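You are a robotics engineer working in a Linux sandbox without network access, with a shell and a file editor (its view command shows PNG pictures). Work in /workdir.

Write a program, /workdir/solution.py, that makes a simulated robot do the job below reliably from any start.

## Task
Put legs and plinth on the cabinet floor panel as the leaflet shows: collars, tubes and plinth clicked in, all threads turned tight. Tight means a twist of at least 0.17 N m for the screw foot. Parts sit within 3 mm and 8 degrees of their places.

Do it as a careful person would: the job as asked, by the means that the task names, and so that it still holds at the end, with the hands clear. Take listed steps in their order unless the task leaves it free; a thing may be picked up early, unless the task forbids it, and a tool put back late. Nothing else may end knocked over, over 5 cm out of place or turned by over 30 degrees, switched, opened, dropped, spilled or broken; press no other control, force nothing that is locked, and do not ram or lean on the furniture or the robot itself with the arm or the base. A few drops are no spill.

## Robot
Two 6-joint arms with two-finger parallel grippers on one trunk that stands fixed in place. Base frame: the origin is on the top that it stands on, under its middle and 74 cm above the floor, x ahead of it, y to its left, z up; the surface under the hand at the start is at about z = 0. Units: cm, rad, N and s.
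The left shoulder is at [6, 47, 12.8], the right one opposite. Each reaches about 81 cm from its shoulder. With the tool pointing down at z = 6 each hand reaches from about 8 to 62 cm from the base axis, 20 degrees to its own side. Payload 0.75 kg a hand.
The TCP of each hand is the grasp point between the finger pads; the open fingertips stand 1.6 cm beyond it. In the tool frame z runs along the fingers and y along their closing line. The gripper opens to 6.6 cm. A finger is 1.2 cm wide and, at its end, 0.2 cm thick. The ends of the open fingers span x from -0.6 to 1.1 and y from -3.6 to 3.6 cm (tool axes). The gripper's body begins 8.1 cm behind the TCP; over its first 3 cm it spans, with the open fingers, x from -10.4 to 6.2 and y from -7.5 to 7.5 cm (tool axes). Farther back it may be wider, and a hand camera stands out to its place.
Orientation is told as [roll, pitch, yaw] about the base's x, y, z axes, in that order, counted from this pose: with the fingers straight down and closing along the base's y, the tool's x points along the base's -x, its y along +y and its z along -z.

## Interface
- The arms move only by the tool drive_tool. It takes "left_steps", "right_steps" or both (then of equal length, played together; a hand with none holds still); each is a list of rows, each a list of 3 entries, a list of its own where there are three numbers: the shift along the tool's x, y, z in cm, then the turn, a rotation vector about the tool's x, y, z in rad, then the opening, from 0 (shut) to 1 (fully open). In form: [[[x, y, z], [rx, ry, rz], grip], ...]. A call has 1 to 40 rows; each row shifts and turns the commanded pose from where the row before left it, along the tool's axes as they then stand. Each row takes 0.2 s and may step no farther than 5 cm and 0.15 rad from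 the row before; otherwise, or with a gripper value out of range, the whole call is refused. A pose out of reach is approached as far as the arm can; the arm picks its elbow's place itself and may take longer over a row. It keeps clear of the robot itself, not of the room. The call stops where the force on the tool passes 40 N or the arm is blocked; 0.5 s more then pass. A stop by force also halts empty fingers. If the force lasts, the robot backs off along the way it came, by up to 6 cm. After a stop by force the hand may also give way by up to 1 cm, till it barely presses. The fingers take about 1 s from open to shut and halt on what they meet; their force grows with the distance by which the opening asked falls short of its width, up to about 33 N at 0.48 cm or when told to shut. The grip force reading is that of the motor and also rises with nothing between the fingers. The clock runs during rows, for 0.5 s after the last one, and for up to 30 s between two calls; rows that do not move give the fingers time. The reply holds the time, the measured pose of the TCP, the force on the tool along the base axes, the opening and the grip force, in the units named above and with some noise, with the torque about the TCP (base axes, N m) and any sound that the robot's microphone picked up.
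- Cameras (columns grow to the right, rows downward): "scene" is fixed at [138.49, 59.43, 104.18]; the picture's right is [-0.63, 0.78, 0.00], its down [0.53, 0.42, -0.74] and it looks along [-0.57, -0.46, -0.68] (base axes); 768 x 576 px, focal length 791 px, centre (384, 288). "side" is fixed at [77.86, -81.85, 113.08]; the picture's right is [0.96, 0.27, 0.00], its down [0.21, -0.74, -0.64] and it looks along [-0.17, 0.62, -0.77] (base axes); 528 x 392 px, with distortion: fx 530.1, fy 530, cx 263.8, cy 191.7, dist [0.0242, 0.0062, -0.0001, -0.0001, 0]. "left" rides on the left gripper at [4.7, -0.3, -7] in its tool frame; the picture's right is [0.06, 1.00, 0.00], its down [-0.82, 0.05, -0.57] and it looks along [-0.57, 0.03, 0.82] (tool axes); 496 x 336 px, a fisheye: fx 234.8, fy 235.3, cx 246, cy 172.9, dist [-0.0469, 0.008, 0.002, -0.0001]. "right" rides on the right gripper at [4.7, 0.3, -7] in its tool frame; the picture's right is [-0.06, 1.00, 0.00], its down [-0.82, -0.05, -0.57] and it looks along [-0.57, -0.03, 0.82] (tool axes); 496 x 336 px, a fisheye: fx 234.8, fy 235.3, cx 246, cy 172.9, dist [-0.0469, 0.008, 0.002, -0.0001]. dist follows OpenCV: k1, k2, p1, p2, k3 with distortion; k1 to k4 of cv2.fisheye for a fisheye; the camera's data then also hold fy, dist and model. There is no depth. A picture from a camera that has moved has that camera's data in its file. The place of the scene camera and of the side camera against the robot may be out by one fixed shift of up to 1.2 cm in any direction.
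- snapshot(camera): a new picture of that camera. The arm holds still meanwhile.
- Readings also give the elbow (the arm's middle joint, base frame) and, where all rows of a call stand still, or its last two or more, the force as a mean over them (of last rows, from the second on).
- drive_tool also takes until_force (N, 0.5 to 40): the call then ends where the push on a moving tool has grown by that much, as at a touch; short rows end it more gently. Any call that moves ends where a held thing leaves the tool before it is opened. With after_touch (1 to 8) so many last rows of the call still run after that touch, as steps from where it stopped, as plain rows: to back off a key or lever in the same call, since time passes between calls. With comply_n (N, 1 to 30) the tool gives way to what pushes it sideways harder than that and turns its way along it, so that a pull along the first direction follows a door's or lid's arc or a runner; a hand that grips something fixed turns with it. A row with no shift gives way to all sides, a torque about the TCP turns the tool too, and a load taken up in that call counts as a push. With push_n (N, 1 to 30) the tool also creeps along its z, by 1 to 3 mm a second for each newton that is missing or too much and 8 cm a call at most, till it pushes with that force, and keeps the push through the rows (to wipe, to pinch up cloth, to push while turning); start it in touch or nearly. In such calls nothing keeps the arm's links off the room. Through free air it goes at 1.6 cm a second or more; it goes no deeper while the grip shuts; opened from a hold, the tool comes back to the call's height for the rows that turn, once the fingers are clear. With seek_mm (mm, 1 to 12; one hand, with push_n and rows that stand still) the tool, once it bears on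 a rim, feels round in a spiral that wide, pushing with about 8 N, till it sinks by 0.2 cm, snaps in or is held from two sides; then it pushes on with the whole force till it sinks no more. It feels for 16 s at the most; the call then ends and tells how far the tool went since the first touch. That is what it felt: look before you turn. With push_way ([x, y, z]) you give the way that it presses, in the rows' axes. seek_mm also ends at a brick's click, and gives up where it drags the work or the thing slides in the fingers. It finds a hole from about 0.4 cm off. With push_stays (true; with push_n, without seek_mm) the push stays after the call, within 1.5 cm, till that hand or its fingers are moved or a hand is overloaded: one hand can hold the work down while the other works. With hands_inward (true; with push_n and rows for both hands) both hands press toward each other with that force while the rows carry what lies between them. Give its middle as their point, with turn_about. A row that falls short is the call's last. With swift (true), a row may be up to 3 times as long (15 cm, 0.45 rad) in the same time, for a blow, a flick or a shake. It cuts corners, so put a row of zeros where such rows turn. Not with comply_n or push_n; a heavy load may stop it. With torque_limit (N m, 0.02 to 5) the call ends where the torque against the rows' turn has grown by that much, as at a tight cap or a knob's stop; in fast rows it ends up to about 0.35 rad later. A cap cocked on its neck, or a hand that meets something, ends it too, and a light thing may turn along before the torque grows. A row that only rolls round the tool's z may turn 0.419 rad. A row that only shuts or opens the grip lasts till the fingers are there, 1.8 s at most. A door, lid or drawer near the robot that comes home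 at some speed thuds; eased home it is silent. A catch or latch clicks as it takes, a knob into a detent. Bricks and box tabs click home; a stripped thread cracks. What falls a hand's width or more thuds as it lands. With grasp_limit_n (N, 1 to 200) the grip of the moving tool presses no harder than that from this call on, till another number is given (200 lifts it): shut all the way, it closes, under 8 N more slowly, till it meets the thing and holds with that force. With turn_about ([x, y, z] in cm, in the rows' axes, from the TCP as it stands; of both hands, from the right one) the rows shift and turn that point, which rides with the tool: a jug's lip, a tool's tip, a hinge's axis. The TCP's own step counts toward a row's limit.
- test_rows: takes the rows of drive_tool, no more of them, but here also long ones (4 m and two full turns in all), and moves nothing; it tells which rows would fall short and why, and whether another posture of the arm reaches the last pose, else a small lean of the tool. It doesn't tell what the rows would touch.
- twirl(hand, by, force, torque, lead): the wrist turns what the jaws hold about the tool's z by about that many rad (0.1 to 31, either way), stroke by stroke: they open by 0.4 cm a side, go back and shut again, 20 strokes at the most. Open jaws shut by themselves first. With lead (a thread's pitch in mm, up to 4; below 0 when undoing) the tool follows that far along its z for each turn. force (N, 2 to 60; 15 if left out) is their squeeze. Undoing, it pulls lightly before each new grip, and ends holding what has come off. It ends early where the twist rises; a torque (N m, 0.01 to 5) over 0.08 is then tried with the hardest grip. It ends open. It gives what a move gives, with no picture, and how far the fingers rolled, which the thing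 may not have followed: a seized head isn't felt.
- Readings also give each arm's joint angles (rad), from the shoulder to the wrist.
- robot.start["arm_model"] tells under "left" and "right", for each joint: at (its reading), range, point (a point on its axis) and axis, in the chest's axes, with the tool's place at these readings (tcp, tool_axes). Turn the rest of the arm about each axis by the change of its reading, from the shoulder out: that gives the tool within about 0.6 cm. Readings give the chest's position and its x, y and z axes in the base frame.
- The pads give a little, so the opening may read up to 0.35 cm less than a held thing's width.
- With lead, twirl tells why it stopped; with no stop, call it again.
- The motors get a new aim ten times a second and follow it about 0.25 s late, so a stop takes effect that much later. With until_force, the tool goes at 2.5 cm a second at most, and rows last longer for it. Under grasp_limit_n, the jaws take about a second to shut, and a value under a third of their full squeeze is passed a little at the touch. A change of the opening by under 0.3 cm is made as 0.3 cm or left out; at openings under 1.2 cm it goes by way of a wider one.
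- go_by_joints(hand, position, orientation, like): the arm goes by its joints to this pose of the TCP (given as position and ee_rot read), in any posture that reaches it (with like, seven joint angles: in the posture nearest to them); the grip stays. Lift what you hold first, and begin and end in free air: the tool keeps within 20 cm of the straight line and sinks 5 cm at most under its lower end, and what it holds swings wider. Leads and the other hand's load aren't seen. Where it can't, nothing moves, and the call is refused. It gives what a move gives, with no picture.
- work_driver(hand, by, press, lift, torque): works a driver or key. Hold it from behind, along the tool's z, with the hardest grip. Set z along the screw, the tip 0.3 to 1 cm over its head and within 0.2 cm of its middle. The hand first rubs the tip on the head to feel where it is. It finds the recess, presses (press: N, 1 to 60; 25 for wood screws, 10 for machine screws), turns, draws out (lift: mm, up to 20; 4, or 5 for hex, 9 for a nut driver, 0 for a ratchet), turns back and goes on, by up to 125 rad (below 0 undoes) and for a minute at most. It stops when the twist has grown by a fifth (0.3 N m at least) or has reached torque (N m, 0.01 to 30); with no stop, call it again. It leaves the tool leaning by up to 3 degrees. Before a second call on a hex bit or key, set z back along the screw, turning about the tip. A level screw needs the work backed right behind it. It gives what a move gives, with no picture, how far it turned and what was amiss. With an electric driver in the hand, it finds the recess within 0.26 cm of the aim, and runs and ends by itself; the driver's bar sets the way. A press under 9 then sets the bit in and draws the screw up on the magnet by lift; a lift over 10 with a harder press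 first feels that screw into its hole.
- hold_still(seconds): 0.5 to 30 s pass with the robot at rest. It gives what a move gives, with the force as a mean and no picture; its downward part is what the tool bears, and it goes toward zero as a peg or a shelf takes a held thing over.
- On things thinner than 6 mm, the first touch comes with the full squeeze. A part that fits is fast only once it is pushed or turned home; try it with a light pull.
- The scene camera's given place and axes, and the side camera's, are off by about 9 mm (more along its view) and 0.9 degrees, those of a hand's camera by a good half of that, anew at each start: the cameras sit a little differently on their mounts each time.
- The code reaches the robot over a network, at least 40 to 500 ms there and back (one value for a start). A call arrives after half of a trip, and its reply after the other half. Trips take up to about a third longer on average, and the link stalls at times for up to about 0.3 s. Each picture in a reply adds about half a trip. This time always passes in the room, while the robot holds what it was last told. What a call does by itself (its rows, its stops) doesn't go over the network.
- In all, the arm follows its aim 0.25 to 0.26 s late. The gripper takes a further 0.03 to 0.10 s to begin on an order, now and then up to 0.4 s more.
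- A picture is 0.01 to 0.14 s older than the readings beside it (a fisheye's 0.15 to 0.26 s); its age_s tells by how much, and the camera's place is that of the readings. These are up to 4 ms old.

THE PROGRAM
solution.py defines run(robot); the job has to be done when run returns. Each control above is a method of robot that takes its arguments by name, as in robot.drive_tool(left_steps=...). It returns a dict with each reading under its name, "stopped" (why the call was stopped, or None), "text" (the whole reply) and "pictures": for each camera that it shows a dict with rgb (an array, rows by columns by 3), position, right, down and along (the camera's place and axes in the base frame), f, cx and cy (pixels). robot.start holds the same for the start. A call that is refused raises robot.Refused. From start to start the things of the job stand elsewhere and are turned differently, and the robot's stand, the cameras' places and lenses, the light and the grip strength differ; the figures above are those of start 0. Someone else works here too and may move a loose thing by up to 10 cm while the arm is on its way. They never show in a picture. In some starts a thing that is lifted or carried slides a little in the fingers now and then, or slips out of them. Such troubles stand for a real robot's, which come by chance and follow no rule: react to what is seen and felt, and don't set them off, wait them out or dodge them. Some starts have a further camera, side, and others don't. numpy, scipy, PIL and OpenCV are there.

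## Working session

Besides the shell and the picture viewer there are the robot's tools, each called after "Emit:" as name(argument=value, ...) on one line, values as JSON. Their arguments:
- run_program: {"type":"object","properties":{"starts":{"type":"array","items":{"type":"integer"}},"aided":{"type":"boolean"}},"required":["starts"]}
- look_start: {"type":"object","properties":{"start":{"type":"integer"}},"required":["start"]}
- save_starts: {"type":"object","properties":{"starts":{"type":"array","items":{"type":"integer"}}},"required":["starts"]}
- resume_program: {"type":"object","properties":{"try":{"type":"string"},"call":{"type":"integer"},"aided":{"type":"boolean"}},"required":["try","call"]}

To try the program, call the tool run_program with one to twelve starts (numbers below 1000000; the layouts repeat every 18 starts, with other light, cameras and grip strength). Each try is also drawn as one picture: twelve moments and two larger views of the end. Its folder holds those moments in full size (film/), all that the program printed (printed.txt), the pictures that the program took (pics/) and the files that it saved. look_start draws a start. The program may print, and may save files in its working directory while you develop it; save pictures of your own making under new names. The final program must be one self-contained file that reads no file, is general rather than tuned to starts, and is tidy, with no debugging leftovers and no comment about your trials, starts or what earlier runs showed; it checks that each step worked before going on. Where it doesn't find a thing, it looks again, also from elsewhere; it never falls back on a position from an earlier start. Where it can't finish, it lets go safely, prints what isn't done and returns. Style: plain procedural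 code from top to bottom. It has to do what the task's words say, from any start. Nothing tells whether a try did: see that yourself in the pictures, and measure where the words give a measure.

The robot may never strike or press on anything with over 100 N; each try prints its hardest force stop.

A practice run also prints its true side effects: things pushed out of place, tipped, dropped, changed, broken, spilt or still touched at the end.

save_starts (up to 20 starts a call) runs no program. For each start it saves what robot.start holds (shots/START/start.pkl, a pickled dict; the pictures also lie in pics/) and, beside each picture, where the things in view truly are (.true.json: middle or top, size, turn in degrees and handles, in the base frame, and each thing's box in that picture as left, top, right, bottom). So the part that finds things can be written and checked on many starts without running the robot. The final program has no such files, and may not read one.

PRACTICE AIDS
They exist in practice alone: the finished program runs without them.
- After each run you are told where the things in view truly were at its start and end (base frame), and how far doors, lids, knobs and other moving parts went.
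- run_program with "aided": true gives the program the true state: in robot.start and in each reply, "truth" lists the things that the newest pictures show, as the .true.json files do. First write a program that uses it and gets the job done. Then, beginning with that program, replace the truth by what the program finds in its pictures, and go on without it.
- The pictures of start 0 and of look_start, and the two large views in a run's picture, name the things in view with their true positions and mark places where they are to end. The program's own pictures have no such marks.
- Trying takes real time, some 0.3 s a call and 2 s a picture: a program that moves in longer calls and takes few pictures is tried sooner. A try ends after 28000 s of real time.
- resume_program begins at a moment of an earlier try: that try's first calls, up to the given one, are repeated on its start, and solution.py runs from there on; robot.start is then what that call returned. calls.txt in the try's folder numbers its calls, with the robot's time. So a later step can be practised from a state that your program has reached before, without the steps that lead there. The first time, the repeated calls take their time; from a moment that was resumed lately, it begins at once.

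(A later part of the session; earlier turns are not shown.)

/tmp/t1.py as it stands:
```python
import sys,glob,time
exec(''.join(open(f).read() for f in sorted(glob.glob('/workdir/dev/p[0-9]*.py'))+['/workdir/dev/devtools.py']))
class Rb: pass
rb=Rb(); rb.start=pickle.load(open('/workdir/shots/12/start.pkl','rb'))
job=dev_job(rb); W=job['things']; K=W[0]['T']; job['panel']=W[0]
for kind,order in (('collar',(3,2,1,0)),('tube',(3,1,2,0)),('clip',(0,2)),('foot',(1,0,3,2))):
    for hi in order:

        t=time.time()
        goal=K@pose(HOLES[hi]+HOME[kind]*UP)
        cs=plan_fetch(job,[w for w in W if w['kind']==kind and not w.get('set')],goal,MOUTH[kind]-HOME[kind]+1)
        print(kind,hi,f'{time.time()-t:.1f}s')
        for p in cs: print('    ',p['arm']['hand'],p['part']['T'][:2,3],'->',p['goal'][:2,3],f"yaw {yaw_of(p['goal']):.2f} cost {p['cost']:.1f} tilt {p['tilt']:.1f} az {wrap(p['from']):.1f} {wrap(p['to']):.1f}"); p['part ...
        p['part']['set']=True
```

Emit:
run_program(starts=[0,13,58,5,7,10,15,20], aided=true)

```text
start 0: the program ran to its end; ended at 1307 s after 685 calls; force stops 1, the hardest at 40 N; side effects: none; picture: runs/021_start0/film.png
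truly, at the start (base frame, cm): plinth clip middle [63.5, 31.7, 1.7], turned 90.0 degrees; plinth clip middle [63.5, 40.7, 1.7], turned 90.0 degrees; leg collar middle [66.7, -20.5, 2.6], turned 90.0 degrees; leg tube middle [66.7, -29.5, 5.0], turned 90.0 degrees; screw foot middle [52.5, 31.7, 3.0], turned 90.0 degrees; leg collar middle [58.9, -29.5, 2.6], turned 90.0 degrees; leg tube middle [58.9, -20.5, 5.0], turned 90.0 degrees; screw foot middle [43.8, 31.7, 3.0], turned 90.0 degrees; leg collar middle [51.1, -20.5, 2.6], turned 90.0 degrees; leg tube middle [51.1, -29.5, 5.0], turned 90.0 degrees; screw foot middle [52.5, 40.7, 3.0], turned 90.0 degrees; leg collar middle [43.3, -29.5, 2.6], turned 90.0 degrees; leg tube middle [43.3, -20.5, 5.0], turned 90.0 degrees; screw foot middle [43.8, 40.7, 3.0], turned 90.0 degrees; plinth middle [42.9, 5.5, 5.5], turned 90.0 degrees; leg leaflet middle [20.3, 3.0, 13.3], turned 78.0 degrees
truly, at the end (base frame, cm): plinth clip middle [54.2, 2.3, 3.5], turned 90.0 degrees; plinth clip middle [54.5, 2.3, 5.1], turned 82.0 degrees; leg collar middle [64.8, -8.2, 3.4], turned 129.0 degrees; leg tube middle [55.4, 18.9, 7.2], turned 151.0 degrees; screw foot middle [52.5, 31.7, 3.0], turned 90.0 degrees; leg collar middle [55.4, 18.9, 3.4], turned 135.0 degrees; leg tube middle [64.8, -8.2, 7.2], turned 98.0 degrees; screw foot middle [43.8, 31.7, 3.0], turned 90.0 degrees; leg collar middle [55.3, -8.1, 3.4], turned 98.0 degrees; leg tube middle [64.9, 18.8, 7.2], turned 152.0 degrees; screw foot middle [60.0, 31.7, 3.0], turned 85.0 degrees; leg collar middle [64.9, 18.8, 3.4], turned 136.0 degrees; leg tube middle [55.3, -8.1, 7.2], turned 84.0 degrees; screw foot middle [43.8, 40.7, 3.0], turned 90.0 degrees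; plinth middle [42.9, 5.5, 5.5], turned 90.0 degrees; grey kit board middle [55.0, 5.5, 1.6], turned 90.0 degrees

start 13: the program ran to its end; ended at 1340 s after 695 calls; force stops 1, the hardest at 40 N; side effects: none; picture: runs/021_start13/film.png
truly, at the start (base frame, cm): plinth clip middle [63.5, 31.7, 1.7], turned 90.0 degrees; plinth clip middle [63.5, 40.7, 1.7], turned 90.0 degrees; leg collar middle [66.7, -20.5, 2.6], turned 90.0 degrees; leg tube middle [66.7, -29.5, 5.0], turned 90.0 degrees; screw foot middle [52.5, 31.7, 3.0], turned 90.0 degrees; leg collar middle [58.9, -29.5, 2.6], turned 90.0 degrees; leg tube middle [58.9, -20.5, 5.0], turned 90.0 degrees; screw foot middle [43.8, 31.7, 3.0], turned 90.0 degrees; leg collar middle [51.1, -20.5, 2.6], turned 90.0 degrees; leg tube middle [51.1, -29.5, 5.0], turned 90.0 degrees; screw foot middle [52.5, 40.7, 3.0], turned 90.0 degrees; leg collar middle [43.3, -29.5, 2.6], turned 90.0 degrees; leg tube middle [43.3, -20.5, 5.0], turned 90.0 degrees; screw foot middle [43.8, 40.7, 3.0], turned 90.0 degrees; plinth middle [42.9, 5.5, 5.5], turned 90.0 degrees; leg leaflet middle [16.3, 4.0, 13.3], turned 91.0 degrees
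truly, at the end (base frame, cm): plinth clip middle [54.7, 2.2, 3.5], turned 90.0 degrees; plinth clip middle [54.8, 2.2, 5.1], turned 89.0 degrees; leg collar middle [64.9, -8.2, 3.4], turned 121.0 degrees; leg tube middle [55.5, 18.8, 7.2], turned 151.0 degrees; screw foot middle [52.5, 31.7, 3.0], turned 90.0 degrees; leg collar middle [55.5, 18.8, 3.4], turned 135.0 degrees; leg tube middle [64.9, -8.2, 7.2], turned 89.0 degrees; screw foot middle [43.8, 31.7, 3.0], turned 90.0 degrees; leg collar middle [55.4, -8.2, 3.4], turned 64.0 degrees; leg tube middle [65.0, 18.8, 7.2], turned 149.0 degrees; screw foot middle [66.8, 31.6, 3.0], turned 84.0 degrees; leg collar middle [65.0, 18.8, 3.4], turned 149.0 degrees; leg tube middle [55.4, -8.2, 7.2], turned 99.0 degrees; screw foot middle [43.8, 40.7, 3.0], turned 90.0 degrees; plinth middle [42.9, 5.5, 5.5], turned 90.0 degrees; grey kit board middle [55.0, 5.5, 1.6], turned 90.0 degrees

start 58: the program ran to its end; ended at 951 s after 580 calls; force stops 1, the hardest at 40 N; side effects: none; picture: runs/021_start58/film.png
truly, at the start (base frame, cm): plinth clip middle [63.5, 31.7, 1.7], turned 90.0 degrees; plinth clip middle [63.5, 40.7, 1.7], turned 90.0 degrees; leg collar middle [66.7, -20.5, 2.6], turned 90.0 degrees; leg tube middle [66.7, -29.5, 5.0], turned 90.0 degrees; screw foot middle [52.5, 31.7, 3.0], turned 90.0 degrees; leg collar middle [58.9, -29.5, 2.6], turned 90.0 degrees; leg tube middle [58.9, -20.5, 5.0], turned 90.0 degrees; screw foot middle [43.8, 31.7, 3.0], turned 90.0 degrees; leg collar middle [51.1, -20.5, 2.6], turned 90.0 degrees; leg tube middle [51.1, -29.5, 5.0], turned 90.0 degrees; screw foot middle [52.5, 40.7, 3.0], turned 90.0 degrees; leg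 collar middle [43.3, -29.5, 2.6], turned 90.0 degrees; leg tube middle [43.3, -20.5, 5.0], turned 90.0 degrees; screw foot middle [43.8, 40.7, 3.0], turned 90.0 degrees; plinth middle [42.9, 5.5, 5.5], turned 90.0 degrees; leg leaflet middle [18.5, 4.0, 13.3], turned 98.0 degrees
truly, at the end (base frame, cm): plinth clip middle [63.5, 31.6, 1.7], turned 90.0 degrees; plinth clip middle [63.5, 40.6, 1.7], turned 90.0 degrees; leg collar middle [64.7, -8.2, 3.4], turned 139.0 degrees; leg tube middle [55.4, 18.9, 7.2], turned 150.0 degrees; screw foot middle [52.5, 31.7, 3.0], turned 90.0 degrees; leg collar middle [55.4, 18.9, 3.4], turned 150.0 degrees; leg tube middle [64.9, 18.8, 7.2], turned 142.0 degrees; screw foot middle [43.8, 31.7, 3.0], turned 90.0 degrees; leg collar middle [55.2, -8.1, 3.4], turned 28.0 degrees; leg tube middle [64.7, -8.2, 7.2], turned 109.0 degrees; screw foot middle [52.5, 40.7, 3.0], turned 90.0 degrees; leg collar middle [64.9, 18.8, 3.4], turned 157.0 degrees; leg tube middle [55.2, -8.1, 7.2], turned 90.0 degrees; screw foot middle [43.8, 40.7, 3.0], turned 90.0 degrees; plinth middle [42.9, 5.5, 5.5], turned 90.0 degrees; grey kit board middle [55.0, 5.5, 1.6], turned 90.0 degrees

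start 5: the program ran to its end; ended at 1555 s after 721 calls; force stops 0; side effects: none; picture: runs/021_start5/film.png
truly, at the start (base frame, cm): plinth clip middle [63.5, 31.7, 1.7], turned 90.0 degrees; plinth clip middle [63.5, 40.7, 1.7], turned 90.0 degrees; leg collar middle [66.7, -20.5, 2.6], turned 90.0 degrees; leg tube middle [66.7, -29.5, 5.0], turned 90.0 degrees; screw foot middle [52.5, 31.7, 3.0], turned 90.0 degrees; leg collar middle [58.9, -29.5, 2.6], turned 90.0 degrees; leg tube middle [58.9, -20.5, 5.0], turned 90.0 degrees; screw foot middle [43.8, 31.7, 3.0], turned 90.0 degrees; leg collar middle [51.1, -20.5, 2.6], turned 90.0 degrees; leg tube middle [51.1, -29.5, 5.0], turned 90.0 degrees; screw foot middle [52.5, 40.7, 3.0], turned 90.0 degrees; leg collar middle [43.3, -29.5, 2.6], turned 90.0 degrees; leg tube middle [43.3, -20.5, 5.0], turned 90.0 degrees; screw foot middle [43.8, 40.7, 3.0], turned 90.0 degrees; plinth middle [42.9, 5.5, 5.5], turned 90.0 degrees; leg leaflet middle [17.6, 2.4, 13.3], turned 88.0 degrees
truly, at the end (base frame, cm): plinth clip middle [63.5, 31.7, 1.7], turned 90.0 degrees; plinth clip middle [63.5, 40.7, 1.7], turned 90.0 degrees; leg collar middle [66.7, -20.5, 2.6], turned 90.0 degrees; leg tube middle [66.7, -29.5, 5.0], turned 90.0 degrees; screw foot middle [52.5, 31.7, 3.0], turned 90.0 degrees; leg collar middle [65.2, 19.0, 3.4], turned 98.0 degrees; leg tube middle [56.9, -30.8, 5.0], turned 92.0 degrees; screw foot middle [43.8, 31.7, 3.0], turned 90.0 degrees; leg collar middle [51.1, -20.5, 2.6], turned 90.0 degrees; leg tube middle [51.6, -3.5, 6.8], turned 129.0 degrees; screw foot middle [52.5, 40.7, 3.0], turned 90.0 degrees; leg collar middle [45.7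, -25.6, 2.6], turned 87.0 degrees; leg tube middle [60.9, -23.8, 5.0], turned 51.0 degrees; screw foot middle [43.8, 40.7, 3.0], turned 90.0 degrees; plinth middle [42.9, 5.5, 5.5], turned 90.0 degrees; grey kit board middle [55.0, 5.5, 1.6], turned 90.0 degrees

start 7: the program ran to its end; ended at 1150 s after 589 calls; force stops 0; side effects: none; picture: runs/021_start7/film.png
truly, at the start (base frame, cm): plinth clip middle [63.5, 31.7, 1.7], turned 90.0 degrees; plinth clip middle [63.5, 40.7, 1.7], turned 90.0 degrees; leg collar middle [66.7, -20.5, 2.6], turned 90.0 degrees; leg tube middle [66.7, -29.5, 5.0], turned 90.0 degrees; screw foot middle [52.5, 31.7, 3.0], turned 90.0 degrees; leg collar middle [58.9, -29.5, 2.6], turned 90.0 degrees; leg tube middle [58.9, -20.5, 5.0], turned 90.0 degrees; screw foot middle [43.8, 31.7, 3.0], turned 90.0 degrees; leg collar middle [51.1, -20.5, 2.6], turned 90.0 degrees; leg tube middle [51.1, -29.5, 5.0], turned 90.0 degrees; screw foot middle [52.5, 40.7, 3.0], turned 90.0 degrees; leg collar middle [43.3, -29.5, 2.6], turned 90.0 degrees; leg tube middle [43.3, -20.5, 5.0], turned 90.0 degrees; screw foot middle [43.8, 40.7, 3.0], turned 90.0 degrees; plinth middle [42.9, 5.5, 5.5], turned 90.0 degrees; leg leaflet middle [20.1, 9.1, 13.3], turned 94.0 degrees
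truly, at the end (base frame, cm): plinth clip middle [55.0, 2.0, 5.1], turned 88.0 degrees; plinth clip middle [54.8, 2.4, 3.5], turned 81.0 degrees; leg collar middle [65.0, -8.1, 3.4], turned 129.0 degrees; leg tube middle [55.6, 19.0, 7.2], turned 153.0 degrees; screw foot middle [67.1, 42.1, 3.0], turned 103.0 degrees; leg collar middle [55.6, 19.0, 3.4], turned 135.0 degrees; leg tube middle [65.0, -8.1, 7.2], turned 97.0 degrees; screw foot middle [43.8, 31.7, 3.0], turned 90.0 degrees; leg collar middle [55.5, -8.0, 3.4], turned 97.0 degrees; leg tube middle [65.1, 18.9, 7.2], turned 150.0 degrees; screw foot middle [67.0, 31.7, 3.0], turned 83.0 degrees; leg collar middle [65.1, 18.9, 3.4], turned 137.0 degrees; leg tube middle [55.5, -8.0, 7.2], turned 83.0 degrees; screw foot middle [43.8, 40.7, 3.0], turned 90.0 degrees; plinth middle [42.9, 5.5, 5.5], turned 90.0 degrees; leg leaflet middle [20.1, 9.1, 13.3], turned 94.0 degrees

start 10: the program ran to its end; ended at 1220 s after 618 calls; force stops 0; side effects: none; picture: runs/021_start10/film.png
truly, at the start (base frame, cm): plinth clip middle [63.5, 31.7, 1.7], turned 90.0 degrees; plinth clip middle [63.5, 40.7, 1.7], turned 90.0 degrees; leg collar middle [66.7, -20.5, 2.6], turned 90.0 degrees; leg tube middle [66.7, -29.5, 5.0], turned 90.0 degrees; screw foot middle [52.5, 31.7, 3.0], turned 90.0 degrees; leg collar middle [58.9, -29.5, 2.6], turned 90.0 degrees; leg tube middle [58.9, -20.5, 5.0], turned 90.0 degrees; screw foot middle [43.8, 31.7, 3.0], turned 90.0 degrees; leg collar middle [51.1, -20.5, 2.6], turned 90.0 degrees; leg tube middle [51.1, -29.5, 5.0], turned 90.0 degrees; screw foot middle [52.5, 40.7, 3.0], turned 90.0 degrees; leg collar middle [43.3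, -29.5, 2.6], turned 90.0 degrees; leg tube middle [43.3, -20.5, 5.0], turned 90.0 degrees; screw foot middle [43.8, 40.7, 3.0], turned 90.0 degrees; plinth middle [42.9, 5.5, 5.5], turned 90.0 degrees
truly, at the end (base frame, cm): plinth clip middle [54.5, 2.5, 3.5], turned 90.0 degrees; plinth clip middle [54.8, 2.5, 5.1], turned 90.0 degrees; leg collar middle [64.9, -8.0, 3.4], turned 131.0 degrees; leg tube middle [55.4, 19.0, 7.2], turned 152.0 degrees; screw foot middle [52.5, 31.7, 3.0], turned 90.0 degrees; leg collar middle [55.4, 19.0, 3.4], turned 150.0 degrees; leg tube middle [64.9, -8.0, 7.2], turned 97.0 degrees; screw foot middle [43.8, 31.7, 3.0], turned 90.0 degrees; leg collar middle [55.4, -8.0, 3.4], turned 30.0 degrees; leg tube middle [64.9, 19.0, 7.2], turned 151.0 degrees; screw foot middle [66.9, 31.8, 3.0], turned 84.0 degrees; leg collar middle [64.9, 19.0, 3.4], turned 152.0 degrees; leg tube middle [55.4, -8.0, 7.2], turned 92.0 degrees; screw foot middle [43.8, 40.7, 3.0], turned 90.0 degrees; plinth middle [42.9, 5.5, 5.5], turned 90.0 degrees; leg leaflet middle [22.5, 7.1, 13.3], turned 87.0 degrees

start 15: the program crashed; ended at 592 s after 342 calls; force stops 0; side effects: leg tube2 is still touched; picture: runs/021_start15/film.png
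truly, at the start (base frame, cm): plinth clip middle [63.5, 31.7, 1.7], turned 90.0 degrees; plinth clip middle [63.5, 40.7, 1.7], turned 90.0 degrees; leg collar middle [66.7, -20.5, 2.6], turned 90.0 degrees; leg tube middle [66.7, -29.5, 5.0], turned 90.0 degrees; screw foot middle [52.5, 31.7, 3.0], turned 90.0 degrees; leg collar middle [58.9, -29.5, 2.6], turned 90.0 degrees; leg tube middle [58.9, -20.5, 5.0], turned 90.0 degrees; screw foot middle [43.8, 31.7, 3.0], turned 90.0 degrees; leg collar middle [51.1, -20.5, 2.6], turned 90.0 degrees; leg tube middle [51.1, -29.5, 5.0], turned 90.0 degrees; screw foot middle [52.5, 40.7, 3.0], turned 90.0 degrees; leg collar middle [43.3, -29.5, 2.6], turned 90.0 degrees; leg tube middle [43.3, -20.5, 5.0], turned 90.0 degrees; screw foot middle [43.8, 40.7, 3.0], turned 90.0 degrees; plinth middle [42.9, 5.5, 5.5], turned 90.0 degrees; leg leaflet middle [20.5, 8.5, 13.3], turned 82.0 degrees
truly, at the end (base frame, cm): plinth clip middle [63.5, 31.7, 1.7], turned 90.0 degrees; plinth clip middle [63.5, 40.7, 1.7], turned 90.0 degrees; leg collar middle [65.0, -8.0, 3.4], turned 121.0 degrees; leg tube middle [66.7, -29.5, 5.0], turned 90.0 degrees; screw foot middle [52.5, 31.7, 3.0], turned 90.0 degrees; leg collar middle [55.5, 19.0, 3.4], turned 135.0 degrees; leg tube middle [65.0, 19.0, 7.2], turned 144.0 degrees; screw foot middle [43.8, 31.7, 3.0], turned 90.0 degrees; leg collar middle [55.5, -8.0, 3.4], turned 98.0 degrees; leg tube middle [46.1, -31.3, 5.0], turned 90.0 degrees; screw foot middle [52.5, 40.7, 3.0], turned 90.0 degrees; leg collar middle [65.0, 19.0, 3.4], turned 149.0 degrees; leg tube middle [59.8, -20.9, 5.0], turned 75.0 degrees; screw foot middle [43.8, 40.7, 3.0], turned 90.0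 degrees; plinth middle [42.9, 5.5, 5.5], turned 90.0 degrees; leg leaflet middle [20.5, 8.5, 13.3], turned 82.0 degrees
Traceback (most recent call last):
  File "solution.py", line 1654, in run
    get_clear(job)
    ~~~~~~~~~^^^^^
  File "solution.py", line 1767, in get_clear
    truth_moved(job); _clear(job)
                      ~~~~~~^^^^^
  File "solution.py", line 1617, in get_clear
    rise(job, arm, max(1, 17 - tool_pose(arm)[2, 3]))
    ~~~~^^^^^^^^^^^^^^^^^^^^^^^^^^^^^^^^^^^^^^^^^^^^^
  File "solution.py", line 1220, in rise
    follow(job, arm, line_to(arm, above(arm, tool_pose(arm), height)))
                     ~~~~~~~^^^^^^^^^^^^^^^^^^^^^^^^^^^^^^^^^^^^^^^^^
  File "solution.py", line 945, in line_to
    q = solve(arm, nudged(now, d * i / n), q)
  File "solution.py", line 935, in solve
    raise Setback(f"the {arm['hand']} arm does not reach {T[:3, 3].round(1)}")
<run_path>.Setback: the right arm does not reach [ 46.  -32.5  13.6]

start 20: the program ran to its end; ended at 1296 s after 625 calls; force stops 0; side effects: none; picture: runs/021_start20/film.png
truly, at the start (base frame, cm): plinth clip middle [63.5, 31.7, 1.7], turned 90.0 degrees; plinth clip middle [63.5, 40.7, 1.7], turned 90.0 degrees; leg collar middle [66.7, -20.5, 2.6], turned 90.0 degrees; leg tube middle [66.7, -29.5, 5.0], turned 90.0 degrees; screw foot middle [52.5, 31.7, 3.0], turned 90.0 degrees; leg collar middle [58.9, -29.5, 2.6], turned 90.0 degrees; leg tube middle [58.9, -20.5, 5.0], turned 90.0 degrees; screw foot middle [43.8, 31.7, 3.0], turned 90.0 degrees; leg collar middle [51.1, -20.5, 2.6], turned 90.0 degrees; leg tube middle [51.1, -29.5, 5.0], turned 90.0 degrees; screw foot middle [52.5, 40.7, 3.0], turned 90.0 degrees; leg collar middle [43.3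, -29.5, 2.6], turned 90.0 degrees; leg tube middle [43.3, -20.5, 5.0], turned 90.0 degrees; screw foot middle [43.8, 40.7, 3.0], turned 90.0 degrees; plinth middle [42.9, 5.5, 5.5], turned 90.0 degrees; leg leaflet middle [17.2, 2.1, 13.3], turned 88.0 degrees
truly, at the end (base frame, cm): plinth clip middle [54.7, 2.1, 3.5], turned 90.0 degrees; plinth clip middle [54.9, 1.8, 5.1], turned 89.0 degrees; leg collar middle [65.1, -7.9, 3.4], turned 128.0 degrees; leg tube middle [55.4, 19.0, 7.2], turned 155.0 degrees; screw foot middle [52.5, 31.7, 3.0], turned 90.0 degrees; leg collar middle [55.4, 19.0, 3.4], turned 135.0 degrees; leg tube middle [65.1, -7.9, 7.2], turned 104.0 degrees; screw foot middle [43.8, 31.7, 3.0], turned 90.0 degrees; leg collar middle [55.6, -8.0, 3.4], turned 28.0 degrees; leg tube middle [64.9, 19.1, 7.2], turned 148.0 degrees; screw foot middle [63.8, 31.4, 3.0], turned 87.0 degrees; leg collar middle [64.9, 19.1, 3.4], turned 143.0 degrees; leg tube middle [55.6, -8.0, 7.2], turned 90.0 degrees; screw foot middle [43.8, 40.7, 3.0], turned 90.0 degrees; plinth middle [42.9, 5.5, 5.5], turned 90.0 degrees; grey kit board middle [55.0, 5.5, 1.6], turned 90.0 degrees
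```

```bash
cd /workdir; python3 dev/summ.py runs/021_start0 runs/021_start13 runs/021_start58 runs/021_start5 | cut -c1-420
```

```text
== runs/021_start0
   30 r collar ->(57,1) t0.7 w4.12 L(-0.4,0.6,-0)
   72 l collar ->(66,20) t0.7 w4.12 L(0.2,0.2,-8) P1:19.8
  115 r tube   ->(47,-30) t0.2 w3.24 L(0.0,-0.8,1)
  164 r collar ->(53,-1) t0.5 w4.16 L(-0.6,1.6,-0)
  194 l collar ->(56,20) t0.6 w4.08 L(0.3,-0.1,-6) P1:11.9
  232 r tube   ->(61,-30) t0.3 w3.24 L(0.0,-0.5,1)
  273 r collar ->(66,-7) t0.8 w4.12 L(0.3,-0.6,-8) P1:11.4
  306 r tube   ->(61,-20) t0.3 w3.24 L(0.2,-0.8,1)
  344 r collar ->(57,-7) t0.4 w4.16 L(-0.2,-0.4,-8) P1:30.5
  383 r tube   ->(53,1) t0.6 w3.28 SLID[0.21, 0.3, 0.03][2.0, -1.6, 0.0] L(-0.3,0.3,0)
  415 l tube   ->(66,20) t0.6 w3.24 L(-0.9,0.6,-13) STOP P1:30.9
  458 r tube   ->(66,-7) t0.9 w3.28 L(0.8,-1.3,-1) L(0.7,-0.2,1) L(1.3,1.4,-0) P1:20.8
  542 r tube   ->(53,1) t0.6 w3.24 L(-1.0,0.6,2)
  577 l tube   ->(56,20) t0.6 w3.24 L(0.0,-1.0,-8) P1:27.5
  620 r tube   ->(56,-7) t0.5 w3.24 L(0.0,0.1,-3) L(1.1,-1.0,-1) L(0.5,0.4,1) L(1.1,2.5,1) L(-2.0,0.3,-4) P1:19.2
  716 l clip   ->(56,3) t0.6 w4.36 L(-1.6,-1.6,-1)
  753 l foot   ->(61,33) t0.2 w5.0 L(-1.8,-0.1,-0)
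  790 l foot   ->(61,33) t0.2 w5.0 L(-1.1,0.1,0)
  825 l foot   ->(61,33) t0.2 w5.0 L(-1.8,-0.4,1)
  860 l foot   ->(61,33) t0.2 w5.0 L(-1.4,1.1,0)
  895 l foot   ->(61,33) t0.2 w5.0 L(-2.0,-0.2,1) !!Setback: a clip does not get to its place.
 1008 l clip   ->(56,3) t0.6 w4.36 L(2.2,-2.2,15)
 1047 r clip   ->(56,-7) t0.8 !!Setback: a clip is not where it was seen. !!Setback: a part is not to be found. !!Setback: a part is not to be found. !!Setback: a part is not to be found. !!Stopping, as a clip could not be fitted. !!Not done: clip 1, clip 3, foot 2, foot 1, foot 4, foot 3, plinth.
== runs/021_start13
   83 r collar ->(53,1) t0.6 w4.14 L(-1.6,-0.5,-0)
  121 l collar ->(65,20) t0.6 w4.14 L(0.5,-1.1,-1) P1:7.65
  160 r tube   ->(46,-31) t0.2 w3.24 L(-1.6,0.7,1)
  208 r collar ->(51,-1) t0.5 w4.19 L(-0.2,0.7,-0)
  236 l collar ->(55,20) t0.6 w4.07 L(-1.1,0.1,-5) P1:24.2
  279 r tube   ->(60,-30) t0.3 w3.22 L(2.9,-2.4,1)
  318 r collar ->(65,-7) t0.8 w4.16 L(0.1,0.2,-8) P1:28.7
  364 r tube   ->(60,-20) t0.3 w3.22 L(1.3,-3.0,1)
  402 r collar ->(55,-7) t0.4 !!Setback: a collar is not where it was seen.
  462 r collar ->(55,-7) t0.5 w4.16 L(0.4,-0.1,-9) P1:17.4
  502 r tube   ->(51,-1) t0.5 w3.29 SLID[0.16, 0.29, 0.02][3.9, -2.6, 0.0] L(1.4,-0.9,1)
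  532 l tube   ->(65,20) t0.6 w3.24 L(-1.2,0.5,-6) STOP P1:33.0
  583 r tube   ->(65,-7) t0.8 w3.27 L(0.4,0.0,-13) P1:23.4
  629 r tube   ->(51,-1) t0.5 w3.24 SLID[0.15, 0.27, -0.01][1.9, -0.9, 0.0] L(0.1,-0.4,1)
  660 l tube   ->(55,20) t0.6 w3.24 L(-0.5,-0.0,-10) P1:20.2
  696 r tube   ->(55,-7) t0.5 w3.27 L(0.6,0.3,-4) P1:22.9
  742 l clip   ->(55,3) t0.6 w4.37 L(-0.5,-0.5,0)
  778 l foot   ->(67,33) t0.4 w5.01 SLID[0.23, -0.04, -0.05][-0.5, -2.3, 0.0] L(-0.1,-1.4,-1)
  820 l foot   ->(67,33) t0.4 w5.01 SLID[0.22, -0.04, -0.07][-0.5, -2.2, -0.0] L(-0.5,-1.2,-1)
  856 l foot   ->(67,33) t0.4 w4.99 SLID[0.19, -0.07, -0.04][-0.7, -2.2, 0.0] L(0.5,1.1,-1)
  893 l foot   ->(67,33) t0.4 w4.99 L(2.4,-0.4,-1)
  934 l foot   ->(67,33) t0.4 w4.99 SLID[0.22, -0.04, -0.04][-0.5, -2.1, 0.0] L(-1.7,-1.6,-0) !!Setback: a clip does not get to its place.
 1049 l clip   ->(55,3) t0.6 w4.35 L(2.6,-1.4,16)
 1088 r clip   ->(55,-7) t0.8 !!Setback: a clip is not where it was seen. !!Setback: a part is not to be found. !!Setback: a part is not to be found. !!Setback: a part is not to be found. !!Stopping, as a clip could not be fitted. !!Not done: clip 1, clip 3, foot 2, foot 1, foot 4, foot 3, plinth.
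== runs/021_start58
   76 r collar ->(51,-1) t0.5 w4.16 L(-2.6,0.9,0)
  109 l collar ->(64,19) t0.6 w4.19 L(0.3,0.4,-5) P1:18.6
  148 r tube   ->(42,-31) t0.2 w3.25 L(-0.9,0.5,2)
  194 r collar ->(51,-1) t0.5 w4.06 L(1.1,0.9,0)
  220 l collar ->(55,19) t0.6 w4.19 L(-0.1,0.7,-6) P1:22.9
  264 r tube   ->(59,-31) t0.3 w3.25 L(0.4,-0.2,1)
  302 r collar ->(64,-8) t0.8 w4.13 L(1.1,-1.5,1) L(2.5,-1.2,2) L(-1.5,-0.2,-7) P1:14.7
  359 r collar ->(55,-8) t0.7 w4.13 L(-0.0,-0.2,-1) P1:19.9
  404 r tube   ->(51,-1) t0.5 w3.22 SLID[0.07, 0.17, 0.32][1.0, 0.1, 0.0] L(-0.1,-0.1,3)
  434 l tube   ->(64,19) t0.6 w3.22 L(0.2,-0.9,-2) STOP P1:32.8
  479 r tube   ->(64,-8) t0.9 w3.25 SLID[0.28, 0.19, 0.15][0.4, -0.6, 0.0] L(-1.0,-1.3,2) L(1.1,-0.5,0) L(-2.0,-0.3,-10) P1:22.9
  549 r tube   ->(51,-2) t0.5 w3.22 L(0.8,-0.6,3)
  581 l tube   ->(55,19) t0.6 w3.25 L(0.4,0.0,-9) P1:26.9
  622 r tube   ->(54,-8) t0.5 w3.25 L(0.1,-1.0,-1) P1:30.2 !!Setback: a part is not to be found. !!Setback: a part is not to be found. !!Setback: a part is not to be found. !!Setback: a part is not to be found. !!Setback: a part is not to be found. !!Stopping, as a clip could not be fitted. !!Not done: clip 1, clip 3, foot 2, foot 1, foot 4, foot 3, plinth.
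== runs/021_start5
   60 r collar ->(51,-2) t0.5 !!Setback: a collar is not where it was seen.
  133 r tube   ->(51,-4) t0.5 w3.22 L(-0.5,2.0,0)
  184 r collar ->(61,-2) t1.0 w4.14 SLID[0.03, 0.14, 0.16][2.4, -0.7, 0.0] L(2.8,1.8,2)
  220 l collar ->(65,19) t1.0 w4.03 L(-0.1,0.3,-9) P1:17.4
  262 r tube   ->(56,-31) t0.3 w3.26 SLID[0.19, 0.06, 0.07][0.7, -2.3, -0.0] L(0.8,2.0,1)
  303 r tube   ->(56,-31) t0.2 w3.26 L(0.4,-0.6,1)
  339 r tube   ->(56,-31) t0.2 w3.26 SLID[0.17, 0.05, 0.08][0.6, -2.3, -0.0] L(3.1,1.4,1)
  373 r tube   ->(56,-28) t0.2 w3.26 SLID[0.21, 0.1, 0.32][1.0, -2.2, -0.0] L(1.6,0.1,1)
  408 r tube   ->(56,-31) t0.2 w3.26 SLID[0.14, 0.07, 0.04][0.7, -2.2, -0.0] L(1.9,0.7,1)
  442 r tube   ->(56,-31) t0.2 w3.26 L(-0.0,0.0,1) !!Setback: a collar does not get to its place.
  532 r tube   ->(56,-31) t0.2 w3.26 L(1.2,2.9,1)
  570 r tube   ->(56,-31) t0.2 w3.26 L(0.4,1.4,1)
  603 r tube   ->(56,-31) t0.2 w3.26 SLID[0.2, 0.08, 0.14][0.8, -2.5, -0.0] L(1.9,0.3,1)
  639 r tube   ->(56,-31) t0.2 w3.26 L(0.3,1.7,1)
  672 r tube   ->(56,-31) t0.2 w3.26 SLID[0.12, 0.05, 0.08][0.8, -2.2, 0.0] L(2.0,1.0,1)
  706 r tube   ->(56,-31) t0.2 w3.26 L(0.7,0.5,1) !!Setback: a collar does not get to its place.
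  795 r tube   ->(56,-31) t0.2 w3.26 L(4.3,1.8,1)
  837 r tube   ->(56,-31) t0.2 w3.26 L(2.2,0.5,1)
  871 r tube   ->(56,-31) t0.2 w3.26 L(1.8,0.7,1)
  906 r tube   ->(56,-31) t0.2 w3.26 L(2.0,0.8,1)
  940 r tube   ->(56,-31) t0.2 w3.26 L(2.3,0.7,1)
  975 r tube   ->(56,-31) t0.2 w3.26 L(2.6,1.0,1) !!Setback: a collar does not get to its place.
 1065 r tube   ->(56,-31) t0.2 w3.26 L(0.6,0.9,1)
 1103 r tube   ->(56,-31) t0.2 w3.26 L(0.6,1.5,1)
 1136 r tube   ->(56,-31) t0.2 w3.26 L(2.7,1.9,1)
 1171 r tube   ->(56,-31) t0.2 w3.26 L(1.5,-0.2,1)
 1206 r tube   ->(56,-31) t0.2 w3.26 L(2.1,0.5,1)
 1241 r tube   ->(56,-31) t0.2 w3.26 L(1.4,1.5,1) !!Setback: a collar does not get to its place.
 1333 r tube   ->(56,-31) t0.2 w3.26 SLID[0.27, 0.05, 0.25][0.2, -1.2, -0.0] L(2.5,2.7,1)
 1374 r tube   ->(56,-31) t0.2 w3.26 L(1.8,0.8,1)
 1407 r tube   ->(56,-31) t0.2 w3.26 L(2.3,0.8,1)
 1443 r tube   ->(56,-31) t0.2 w3.26 L(3.2,1.4,1)
 1481 r tube   ->(59,-24) t0.2 w3.22 L(3.4,1.7,2)
 1517 r tube   ->(56,-31) t0.2 w3.26 L(2.1,1.9,1) !!Setback: a collar does not get to its place. !!Stopping, as a collar could not be fitted. !!Not done: collar 3, collar 2, collar 1, tube 4, tube 2, tube 3, tube 1, clip 1, clip 3, foot 2, foot 1, foot 4, foot 3, plinth.
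```

```bash
cd /workdir; python3 dev/summ.py runs/021_start7 runs/021_start10 runs/021_start15 runs/021_start20 | cut -c1-420
```

```text
== runs/021_start7
   28 r collar ->(55,2) t0.8 w4.13 L(-0.7,1.5,0)
   76 l collar ->(64,18) t0.6 w4.13 L(-0.1,0.8,-8) P1:20.0
  116 r tube   ->(42,-32) t0.2 w3.26 L(-2.5,1.9,1)
  163 r collar ->(55,2) t0.8 w4.06 L(-1.7,0.2,0)
  191 l collar ->(55,18) t0.6 w4.06 L(-0.2,0.8,-8) P1:21.3
  231 r tube   ->(60,-32) t0.3 w3.23 L(-1.8,1.2,1)
  271 r collar ->(64,-9) t0.8 w4.13 L(-0.3,-0.6,-8) P1:14.9
  304 r tube   ->(60,-22) t0.3 w3.23 L(-0.1,-2.1,1)
  342 r collar ->(55,-9) t0.4 w4.19 L(-0.3,-0.1,-6) P1:20.4
  376 r tube   ->(51,-1) t0.6 w3.26 L(1.8,0.6,0)
  406 l tube   ->(64,18) t0.6 w3.23 L(1.1,-1.1,-2) P1:21.3
  451 r tube   ->(64,-9) t0.9 w3.23 L(-0.1,0.3,-8) P1:21.3
  500 r tube   ->(51,-1) t0.6 w3.23 L(-1.1,-0.9,1)
  529 l tube   ->(55,18) t0.6 w3.23 L(-0.4,1.1,-7) P1:20.8
  567 r tube   ->(55,-9) t0.5 w3.26 L(0.1,0.1,-8) P1:20.7
  610 l clip   ->(55,1) t0.6 !!Setback: a clip is not where it was seen.
  655 l foot   ->(66,31) t0.4 w4.99 SLID[0.2, -0.06, -0.12][-0.6, -2.2, 0.0] L(-0.2,-0.1,-1)
  702 l clip   ->(55,1) t0.7 w4.38 L(0.4,-0.1,-1)
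  734 l foot   ->(66,41) t0.4 w5.02 SLID[0.21, -0.01, -0.06][-0.0, -2.3, -0.0] L(-0.7,2.1,0)
  770 l foot   ->(66,41) t0.4 w4.99 SLID[0.23, -0.0, -0.05][-0.0, -2.4, -0.0] L(0.5,-0.4,0)
  801 l foot   ->(66,41) t0.4 w4.99 SLID[0.27, -0.02, -0.05][-0.0, -2.4, 0.0] L(-0.2,-0.8,-0)
  831 l foot   ->(66,41) t0.4 w4.99 SLID[0.2, -0.03, -0.06][-0.1, -2.7, 0.0] L(-0.4,-1.0,-0) !!Setback: a clip does not get to its place.
  942 l clip   ->(55,2) t0.6 w4.32 L(5.4,-3.8,14)
  981 r clip   ->(55,-9) t0.8 !!Setback: a clip is not where it was seen. !!Setback: a part is not to be found. !!Setback: a part is not to be found. !!Stopping, as a clip could not be fitted. !!Not done: clip 1, clip 3, foot 2, foot 1, foot 4, foot 3, plinth.
== runs/021_start10
   61 r collar ->(52,-3) t0.5 w4.13 L(0.5,2.6,1)
   96 l collar ->(65,18) t0.6 w4.16 L(-0.5,-0.0,-8) P1:26.0
  142 r tube   ->(43,-32) t0.2 w3.26 L(-0.8,1.4,1)
  189 r collar ->(52,-2) t0.5 w4.06 L(-2.2,3.6,0)
  217 l collar ->(55,18) t0.6 w4.19 L(-0.5,-0.3,-8) P1:22.4
  259 r tube   ->(60,-32) t0.3 w3.22 L(0.4,0.8,1)
  300 r collar ->(65,-9) t0.8 w4.13 L(0.2,-0.7,-9) P1:11.2
  337 r collar ->(56,-9) t0.7 w4.13 L(0.6,-0.6,-2) P1:19.9
  380 r tube   ->(51,-2) t0.5 w3.25 L(-0.5,-0.0,1)
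  412 l tube   ->(65,18) t0.6 w3.22 L(-1.1,0.0,-8) P1:22.7
  455 r tube   ->(65,-9) t0.9 w3.28 L(0.6,-1.3,-7) P1:25.4
  511 r tube   ->(52,-2) t0.5 w3.22 L(-2.4,1.7,0)
  540 l tube   ->(55,18) t0.6 w3.25 L(-0.5,-0.5,-9) P1:20.0
  584 r tube   ->(56,-9) t0.5 w3.25 L(-0.4,-0.4,-8) P1:20.0
  628 l clip   ->(55,2) t0.6 w4.38 SLID[-0.03, 0.01, 0.09][0.3, 0.2, 2.5] L(-0.7,-0.3,0)
  666 l foot   ->(67,31) t0.4 w5.01 SLID[0.23, -0.06, -0.03][-0.6, -2.4, 0.0] L(-2.9,1.5,0)
  706 l foot   ->(67,31) t0.4 w5.01 SLID[0.28, -0.09, -0.02][-0.7, -2.5, -0.0] L(-2.1,1.6,0)
  741 l foot   ->(67,31) t0.4 w5.01 SLID[0.27, -0.07, -0.02][-0.7, -2.2, -0.0] L(-0.5,2.7,-0)
  776 l foot   ->(67,31) t0.4 w4.99 SLID[0.24, -0.06, -0.04][-0.6, -2.1, -0.0] L(-1.8,1.6,0)
  810 l foot   ->(67,31) t0.4 w4.99 SLID[0.26, -0.07, -0.02][-0.5, -2.0, -0.0] L(-1.0,0.7,0) !!Setback: a clip does not get to its place.
  928 l clip   ->(55,2) t0.6 w4.33 L(4.0,-1.4,17)
  969 r clip   ->(55,-9) t0.8 !!Setback: a clip is not where it was seen. !!Setback: a part is not to be found. !!Setback: a part is not to be found. !!Setback: a part is not to be found. !!Stopping, as a clip could not be fitted. !!Not done: clip 1, clip 3, foot 2, foot 1, foot 4, foot 3, plinth.
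== runs/021_start15
   54 r collar ->(52,-2) t0.5 w4.14 L(-1.5,1.3,0)
   89 l collar ->(65,19) t0.6 w4.1 L(-0.7,-0.0,-8) P1:20.9
  130 r tube   ->(46,-31) t0.2 w3.24 L(0.3,-0.9,1)
  176 r collar ->(52,-2) t0.5 w4.18 L(-2.1,1.0,0)
  203 l collar ->(56,19) t0.6 w4.07 L(-1.2,0.2,-1) P1:26.0
  245 r tube   ->(60,-31) t0.3 w3.24 L(-0.7,-1.7,1)
  283 r collar ->(65,-8) t0.8 w4.18 L(-0.2,-0.6,-3) P1:21.7
  321 r tube   ->(60,-21) t0.3 w3.24 L(-2.9,-1.6,1)
  356 r collar ->(56,-8) t0.5 w4.18 L(-0.4,-1.0,-2) P1:23.5
  397 r tube   ->(52,0) t0.6 w3.24 L(-1.7,-0.6,2)
  425 l tube   ->(65,19) t0.6 w3.24 L(-1.6,1.1,-1) P1:20.8
  466 r tube   ->(65,-8) t0.9 !!Setback: row 1 steps farther than a row can; nothing moved. !!Setback: row 18 steps farther than a row can; nothing moved.
  518 r tube   ->(65,-8) t0.9 !!Setback: the right arm does not reach [ 46.1 -32.1  11.5].
  578 r tube   ->(65,-8) t0.9 !!Setback: the right arm does not reach [ 45.9 -32.3  10.1]. !!Setback: the right arm does not reach [ 46.  -32.5  13.6]. !!Stopping, as a tube could not be fitted.
== runs/021_start20
   32 r collar ->(56,-3) t0.7 w4.16 L(-0.7,1.4,1)
   74 l collar ->(66,18) t0.8 w4.06 SLID[0.11, -0.05, -0.55][-1.5, -3.5, -0.0] L(2.8,-0.9,-0) L(1.5,-0.1,-2) P1:23.4
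  138 r tube   ->(43,-32) t0.2 w3.25 L(-0.2,1.2,1)
  186 r collar ->(57,-1) t0.8 w4.06 L(-0.3,2.6,1)
  216 l collar ->(57,18) t0.7 w4.06 L(0.3,1.2,-6) P1:19.8
  261 r tube   ->(61,-33) t0.3 w3.25 SLID[0.13, 0.05, 0.08][0.6, -2.1, -0.0] L(-0.1,-0.6,1)
  305 r collar ->(66,-9) t0.8 w4.15 L(-0.1,0.3,-8) P1:23.3
  350 r collar ->(56,-9) t0.7 w4.13 L(1.3,1.3,-2) P1:8.46
  398 r tube   ->(52,-1) t0.6 w3.26 L(-0.6,2.0,3)
  436 l tube   ->(66,18) t0.6 w3.22 L(-0.6,0.9,-3) P1:20.6
  480 r tube   ->(66,-9) t0.9 w3.25 SLID[0.26, 0.15, 0.16][0.9, -1.9, -0.0] L(0.2,1.0,-12) P1:22.2
  529 r tube   ->(52,-1) t0.6 w3.24 SLID[0.16, 0.27, 0.05][1.7, -0.8, 0.0] L(1.8,1.3,1)
  563 l tube   ->(57,18) t0.6 w3.25 L(-0.6,1.0,-5) P1:25.5
  611 r tube   ->(56,-9) t0.5 w3.24 L(-0.9,-0.0,-13) P1:25.8
  664 l clip   ->(56,1) t0.6 w4.38 L(-0.4,-0.5,-1)
  703 l foot   ->(65,30) t0.3 w5.02 L(-0.5,-3.1,-1)
  745 l foot   ->(65,30) t0.3 w5.02 L(-1.9,-1.2,-1)
  784 l foot   ->(65,30) t0.3 w5.0 L(-0.9,-1.9,-0)
  819 l foot   ->(65,30) t0.3 w4.98 L(-1.1,-1.2,-1)
  857 l foot   ->(65,30) t0.3 w4.99 L(-1.0,-1.8,0) !!Setback: a clip does not get to its place.
  980 l clip   ->(56,1) t0.6 w4.3 L(2.8,-6.0,14)
 1022 r clip   ->(56,-9) t0.8 !!Setback: a clip is not where it was seen. !!Setback: a part is not to be found. !!Setback: a part is not to be found. !!Setback: a part is not to be found. !!Stopping, as a clip could not be fitted. !!Not done: clip 1, clip 3, foot 2, foot 1, foot 4, foot 3, plinth.
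```

```bash
cd /workdir; grep -n "CARRY\|Setback\|found\|TRUTH" runs/021_start0/log.txt | sed -n '1,200p' | cut -c1-260 | grep -v "found collar\|found tube\|found foot" | tail -50; cat dev/t1.py
```

```text
10:  found clip [65.11 32.72  0.9 ] 0 0.91
11:  found clip [65.02 41.72  0.9 ] 0 0.89
25:CARRY t=29.7 right collar [ 44.85 -28.68   0.9 ] -> [56.63  1.37  2.7 ] {'cost': 0.26, 'tilt': 0.7, 'from': 0.39, 'to': 0.79}
40:CARRY t=71.7 left collar [56.65  1.46  2.7 ] -> [65.95 19.95  1.7 ] {'cost': 0.25, 'tilt': 0.7, 'from': 5.11, 'to': 5.89}
65:CARRY t=115.3 right tube [ 52.37 -28.67   0.9 ] -> [ 47.42 -30.45   0.9 ] {'cost': 0.03, 'tilt': 0.2, 'from': 0.39, 'to': 0.39}
78:CARRY t=164.1 right collar [ 60.14 -28.65   0.9 ] -> [52.68 -0.6   2.7 ] {'cost': 0.11, 'tilt': 0.5, 'from': 0.52, 'to': 0.92}
92:CARRY t=193.5 left collar [52.66 -0.49  2.7 ] -> [56.45 19.92  1.7 ] {'cost': 0.47, 'tilt': 0.6, 'from': 4.97, 'to': 5.76}
113:CARRY t=231.9 right tube [ 60.06 -19.59   0.9 ] -> [ 61.42 -30.32   0.9 ] {'cost': 0.56, 'tilt': 0.3, 'from': 0.52, 'to': 0.26}
127:CARRY t=272.7 right collar [ 67.84 -19.56   0.9 ] -> [66.2  -7.01  1.7 ] {'cost': 0.54, 'tilt': 0.8, 'from': 6.15, 'to': 0.52}
148:CARRY t=306.0 right tube [ 44.44 -19.79   0.9 ] -> [ 61.32 -19.82   0.9 ] {'cost': 0.06, 'tilt': 0.3, 'from': 0.65, 'to': 0.39}
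162:CARRY t=343.9 right collar [ 52.22 -19.69   0.9 ] -> [56.7  -7.17  1.69] {'cost': 0.04, 'tilt': 0.4, 'from': 0.52, 'to': 0.65}
186:CARRY t=382.8 right tube [ 47.35 -30.58   0.9 ] -> [52.59  1.33  2.7 ] {'cost': 0.16, 'tilt': 0.6, 'from': 0.39, 'to': 0.92}
201:CARRY t=415.4 left tube [52.6   1.37  2.7 ] -> [65.87 19.97  3.11] {'cost': 0.15, 'tilt': 0.6, 'from': 4.84, 'to': 5.89}
227:CARRY t=458.0 right tube [ 61.43 -30.42   0.9 ] -> [66.18 -6.97  3.09] {'cost': 0.51, 'tilt': 0.9, 'from': 0.52, 'to': 0.65}
270:CARRY t=541.6 right tube [ 67.99 -28.56   0.9 ] -> [52.52  1.35  2.69] {'cost': 0.18, 'tilt': 0.6, 'from': 0.26, 'to': 0.92}
285:CARRY t=576.8 left tube [52.47  1.46  2.69] -> [56.23 19.84  3.11] {'cost': 0.15, 'tilt': 0.6, 'from': 4.71, 'to': 5.76}
312:CARRY t=620.4 right tube [ 61.31 -19.94   0.9 ] -> [56.33 -7.14  3.09] {'cost': 0.08, 'tilt': 0.5, 'from': 0.79, 'to': 0.65}
368:CARRY t=716.0 left clip [65.08 32.75  0.9 ] -> [56.33  3.31  2.69] {'cost': 0.54, 'tilt': 0.6, 'from': 5.76, 'to': 5.76}
381:CARRY t=752.8 left foot [53.08 41.61  0.9 ] -> [60.81 32.68  0.9 ] {'cost': 0.15, 'tilt': 0.2, 'from': 6.15, 'to': 6.02}
394:CARRY t=790.3 left foot [60.58 32.68  0.9 ] -> [60.81 32.68  0.9 ] {'cost': 0.15, 'tilt': 0.2, 'from': 6.15, 'to': 6.15}
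407:CARRY t=824.9 left foot [60.7  32.59  0.9 ] -> [60.81 32.68  0.9 ] {'cost': 0.15, 'tilt': 0.2, 'from': 6.15, 'to': 6.15}
420:CARRY t=859.9 left foot [60.63 32.63  0.9 ] -> [60.81 32.68  0.9 ] {'cost': 0.15, 'tilt': 0.2, 'from': 6.15, 'to': 6.15}
433:CARRY t=895.3 left foot [60.62 32.76  0.9 ] -> [60.81 32.68  0.9 ] {'cost': 0.15, 'tilt': 0.2, 'from': 6.15, 'to': 6.15}
446:Setback: a clip does not get to its place.
447:   TRUTH clip [54.2, 2.3, 3.5] y90; clip [63.5, 40.7, 1.7] y90; collar [64.8, -8.2, 3.4] y129; tube [55.4, 18.9, 7.2] y151; foot [52.5, 31.7, 3.0] y90; collar [55.4, 18.9, 3.4] y135; tube [64.8, -8.2, 7.2] y98; foot [43.8, 31.7, 3.0] y90; collar [55.3, -8.
454:  found clip [65.02 41.72  0.9 ] 0 0.88
474:CARRY t=1008.0 left clip [65.01 41.67  0.9 ] -> [56.27  3.28  2.69] {'cost': 0.38, 'tilt': 0.6, 'from': 5.89, 'to': 5.89}
487:CARRY t=1047.0 right clip [56.5   2.95  2.69] -> [56.34 -7.23  5.05] {'cost': 2.47, 'tilt': 0.8, 'from': 0.39, 'to': 0.39}
490:Setback: a clip is not where it was seen.
491:   TRUTH clip [54.2, 2.3, 3.5] y90; clip [54.5, 2.3, 5.1] y82; collar [64.8, -8.2, 3.4] y129; tube [55.4, 18.9, 7.2] y151; foot [52.5, 31.7, 3.0] y90; collar [55.4, 18.9, 3.4] y135; tube [64.8, -8.2, 7.2] y98; foot [43.8, 31.7, 3.0] y90; collar [55.3, -8.1
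502:  found clip [56.09  2.94  2.69] 0 0.31
518:Setback: a part is not to be found.
519:   TRUTH clip [54.2, 2.3, 3.5] y90; clip [54.5, 2.3, 5.1] y82; collar [64.8, -8.2, 3.4] y129; tube [55.4, 18.9, 7.2] y151; foot [52.5, 31.7, 3.0] y90; collar [55.4, 18.9, 3.4] y135; tube [64.8, -8.2, 7.2] y98; foot [43.8, 31.7, 3.0] y90; collar [55.3, -8.1
530:  found clip [56.09  3.09  2.69] 0 0.31
546:Setback: a part is not to be found.
547:   TRUTH clip [54.2, 2.3, 3.5] y90; clip [54.5, 2.3, 5.1] y82; collar [64.8, -8.2, 3.4] y129; tube [55.4, 18.9, 7.2] y151; foot [52.5, 31.7, 3.0] y90; collar [55.4, 18.9, 3.4] y135; tube [64.8, -8.2, 7.2] y98; foot [43.8, 31.7, 3.0] y90; collar [55.3, -8.1
558:  found clip [56.09  3.09  2.69] 0 0.33
574:Setback: a part is not to be found.
576:   TRUTH clip [54.2, 2.3, 3.5] y90; clip [54.5, 2.3, 5.1] y82; collar [64.8, -8.2, 3.4] y129; tube [55.4, 18.9, 7.2] y151; foot [52.5, 31.7, 3.0] y90; collar [55.4, 18.9, 3.4] y135; tube [64.8, -8.2, 7.2] y98; foot [43.8, 31.7, 3.0] y90; collar [55.3, -8.1
import sys,glob,time
exec(''.join(open(f).read() for f in sorted(glob.glob('/workdir/dev/p[0-7]*.py'))+['/workdir/dev/devtools.py']))
print=builtins.print
class Rb: pass
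rb=Rb(); rb.start=pickle.load(open('/workdir/shots/12/start.pkl','rb'))
job=dev_job(rb); W=job['things']; K=W[0]['T']; job['panel']=W[0]; job['board']=W[1]
for kind,order in (('collar',(3,2,1,0)),('tube',(3,1,2,0)),('clip',(0,2)),('foot',(1,0,3,2)),('plinth',(0,))):
    for hi in order:
        goal=K@pose(HOLES[hi]+HOME[kind]*UP) if kind!='plinth' else K@pose([-6.9,0,2.7])
        for i in range(5):
            t=time.time()
            p=next_carry(job,loose_parts(job,kind),goal)
            print(kind,hi,f'{time.time()-t:.1f}s',p['arm']['hand'],p['part']['kind'],p['part']['T'][:2,3],'->',p['goal'][:2,3],f"yaw {yaw_of(p['goal']):.2f} cost {p['cost']:.1f} tilt {p['tilt']:.1f} az {wrap(p['from']):.1f} {wrap(p['to']):.1f}"); p['part']['T']=p['goal']
            if p['last']: break
        p['part']['hole']=hi
```

```bash
cd /workdir; grep -n -A40 "CARRY t=466" runs/021_start15/log.txt | cut -c1-220 | head -70; tail -5 runs/021_start15/calls.txt | cut -c1-300
```

```text
336 587.4 s snapshot
337 591.2 s drive_tool
338 591.3 s snapshot
339 591.9 s snapshot
340 592.1 s snapshot
```

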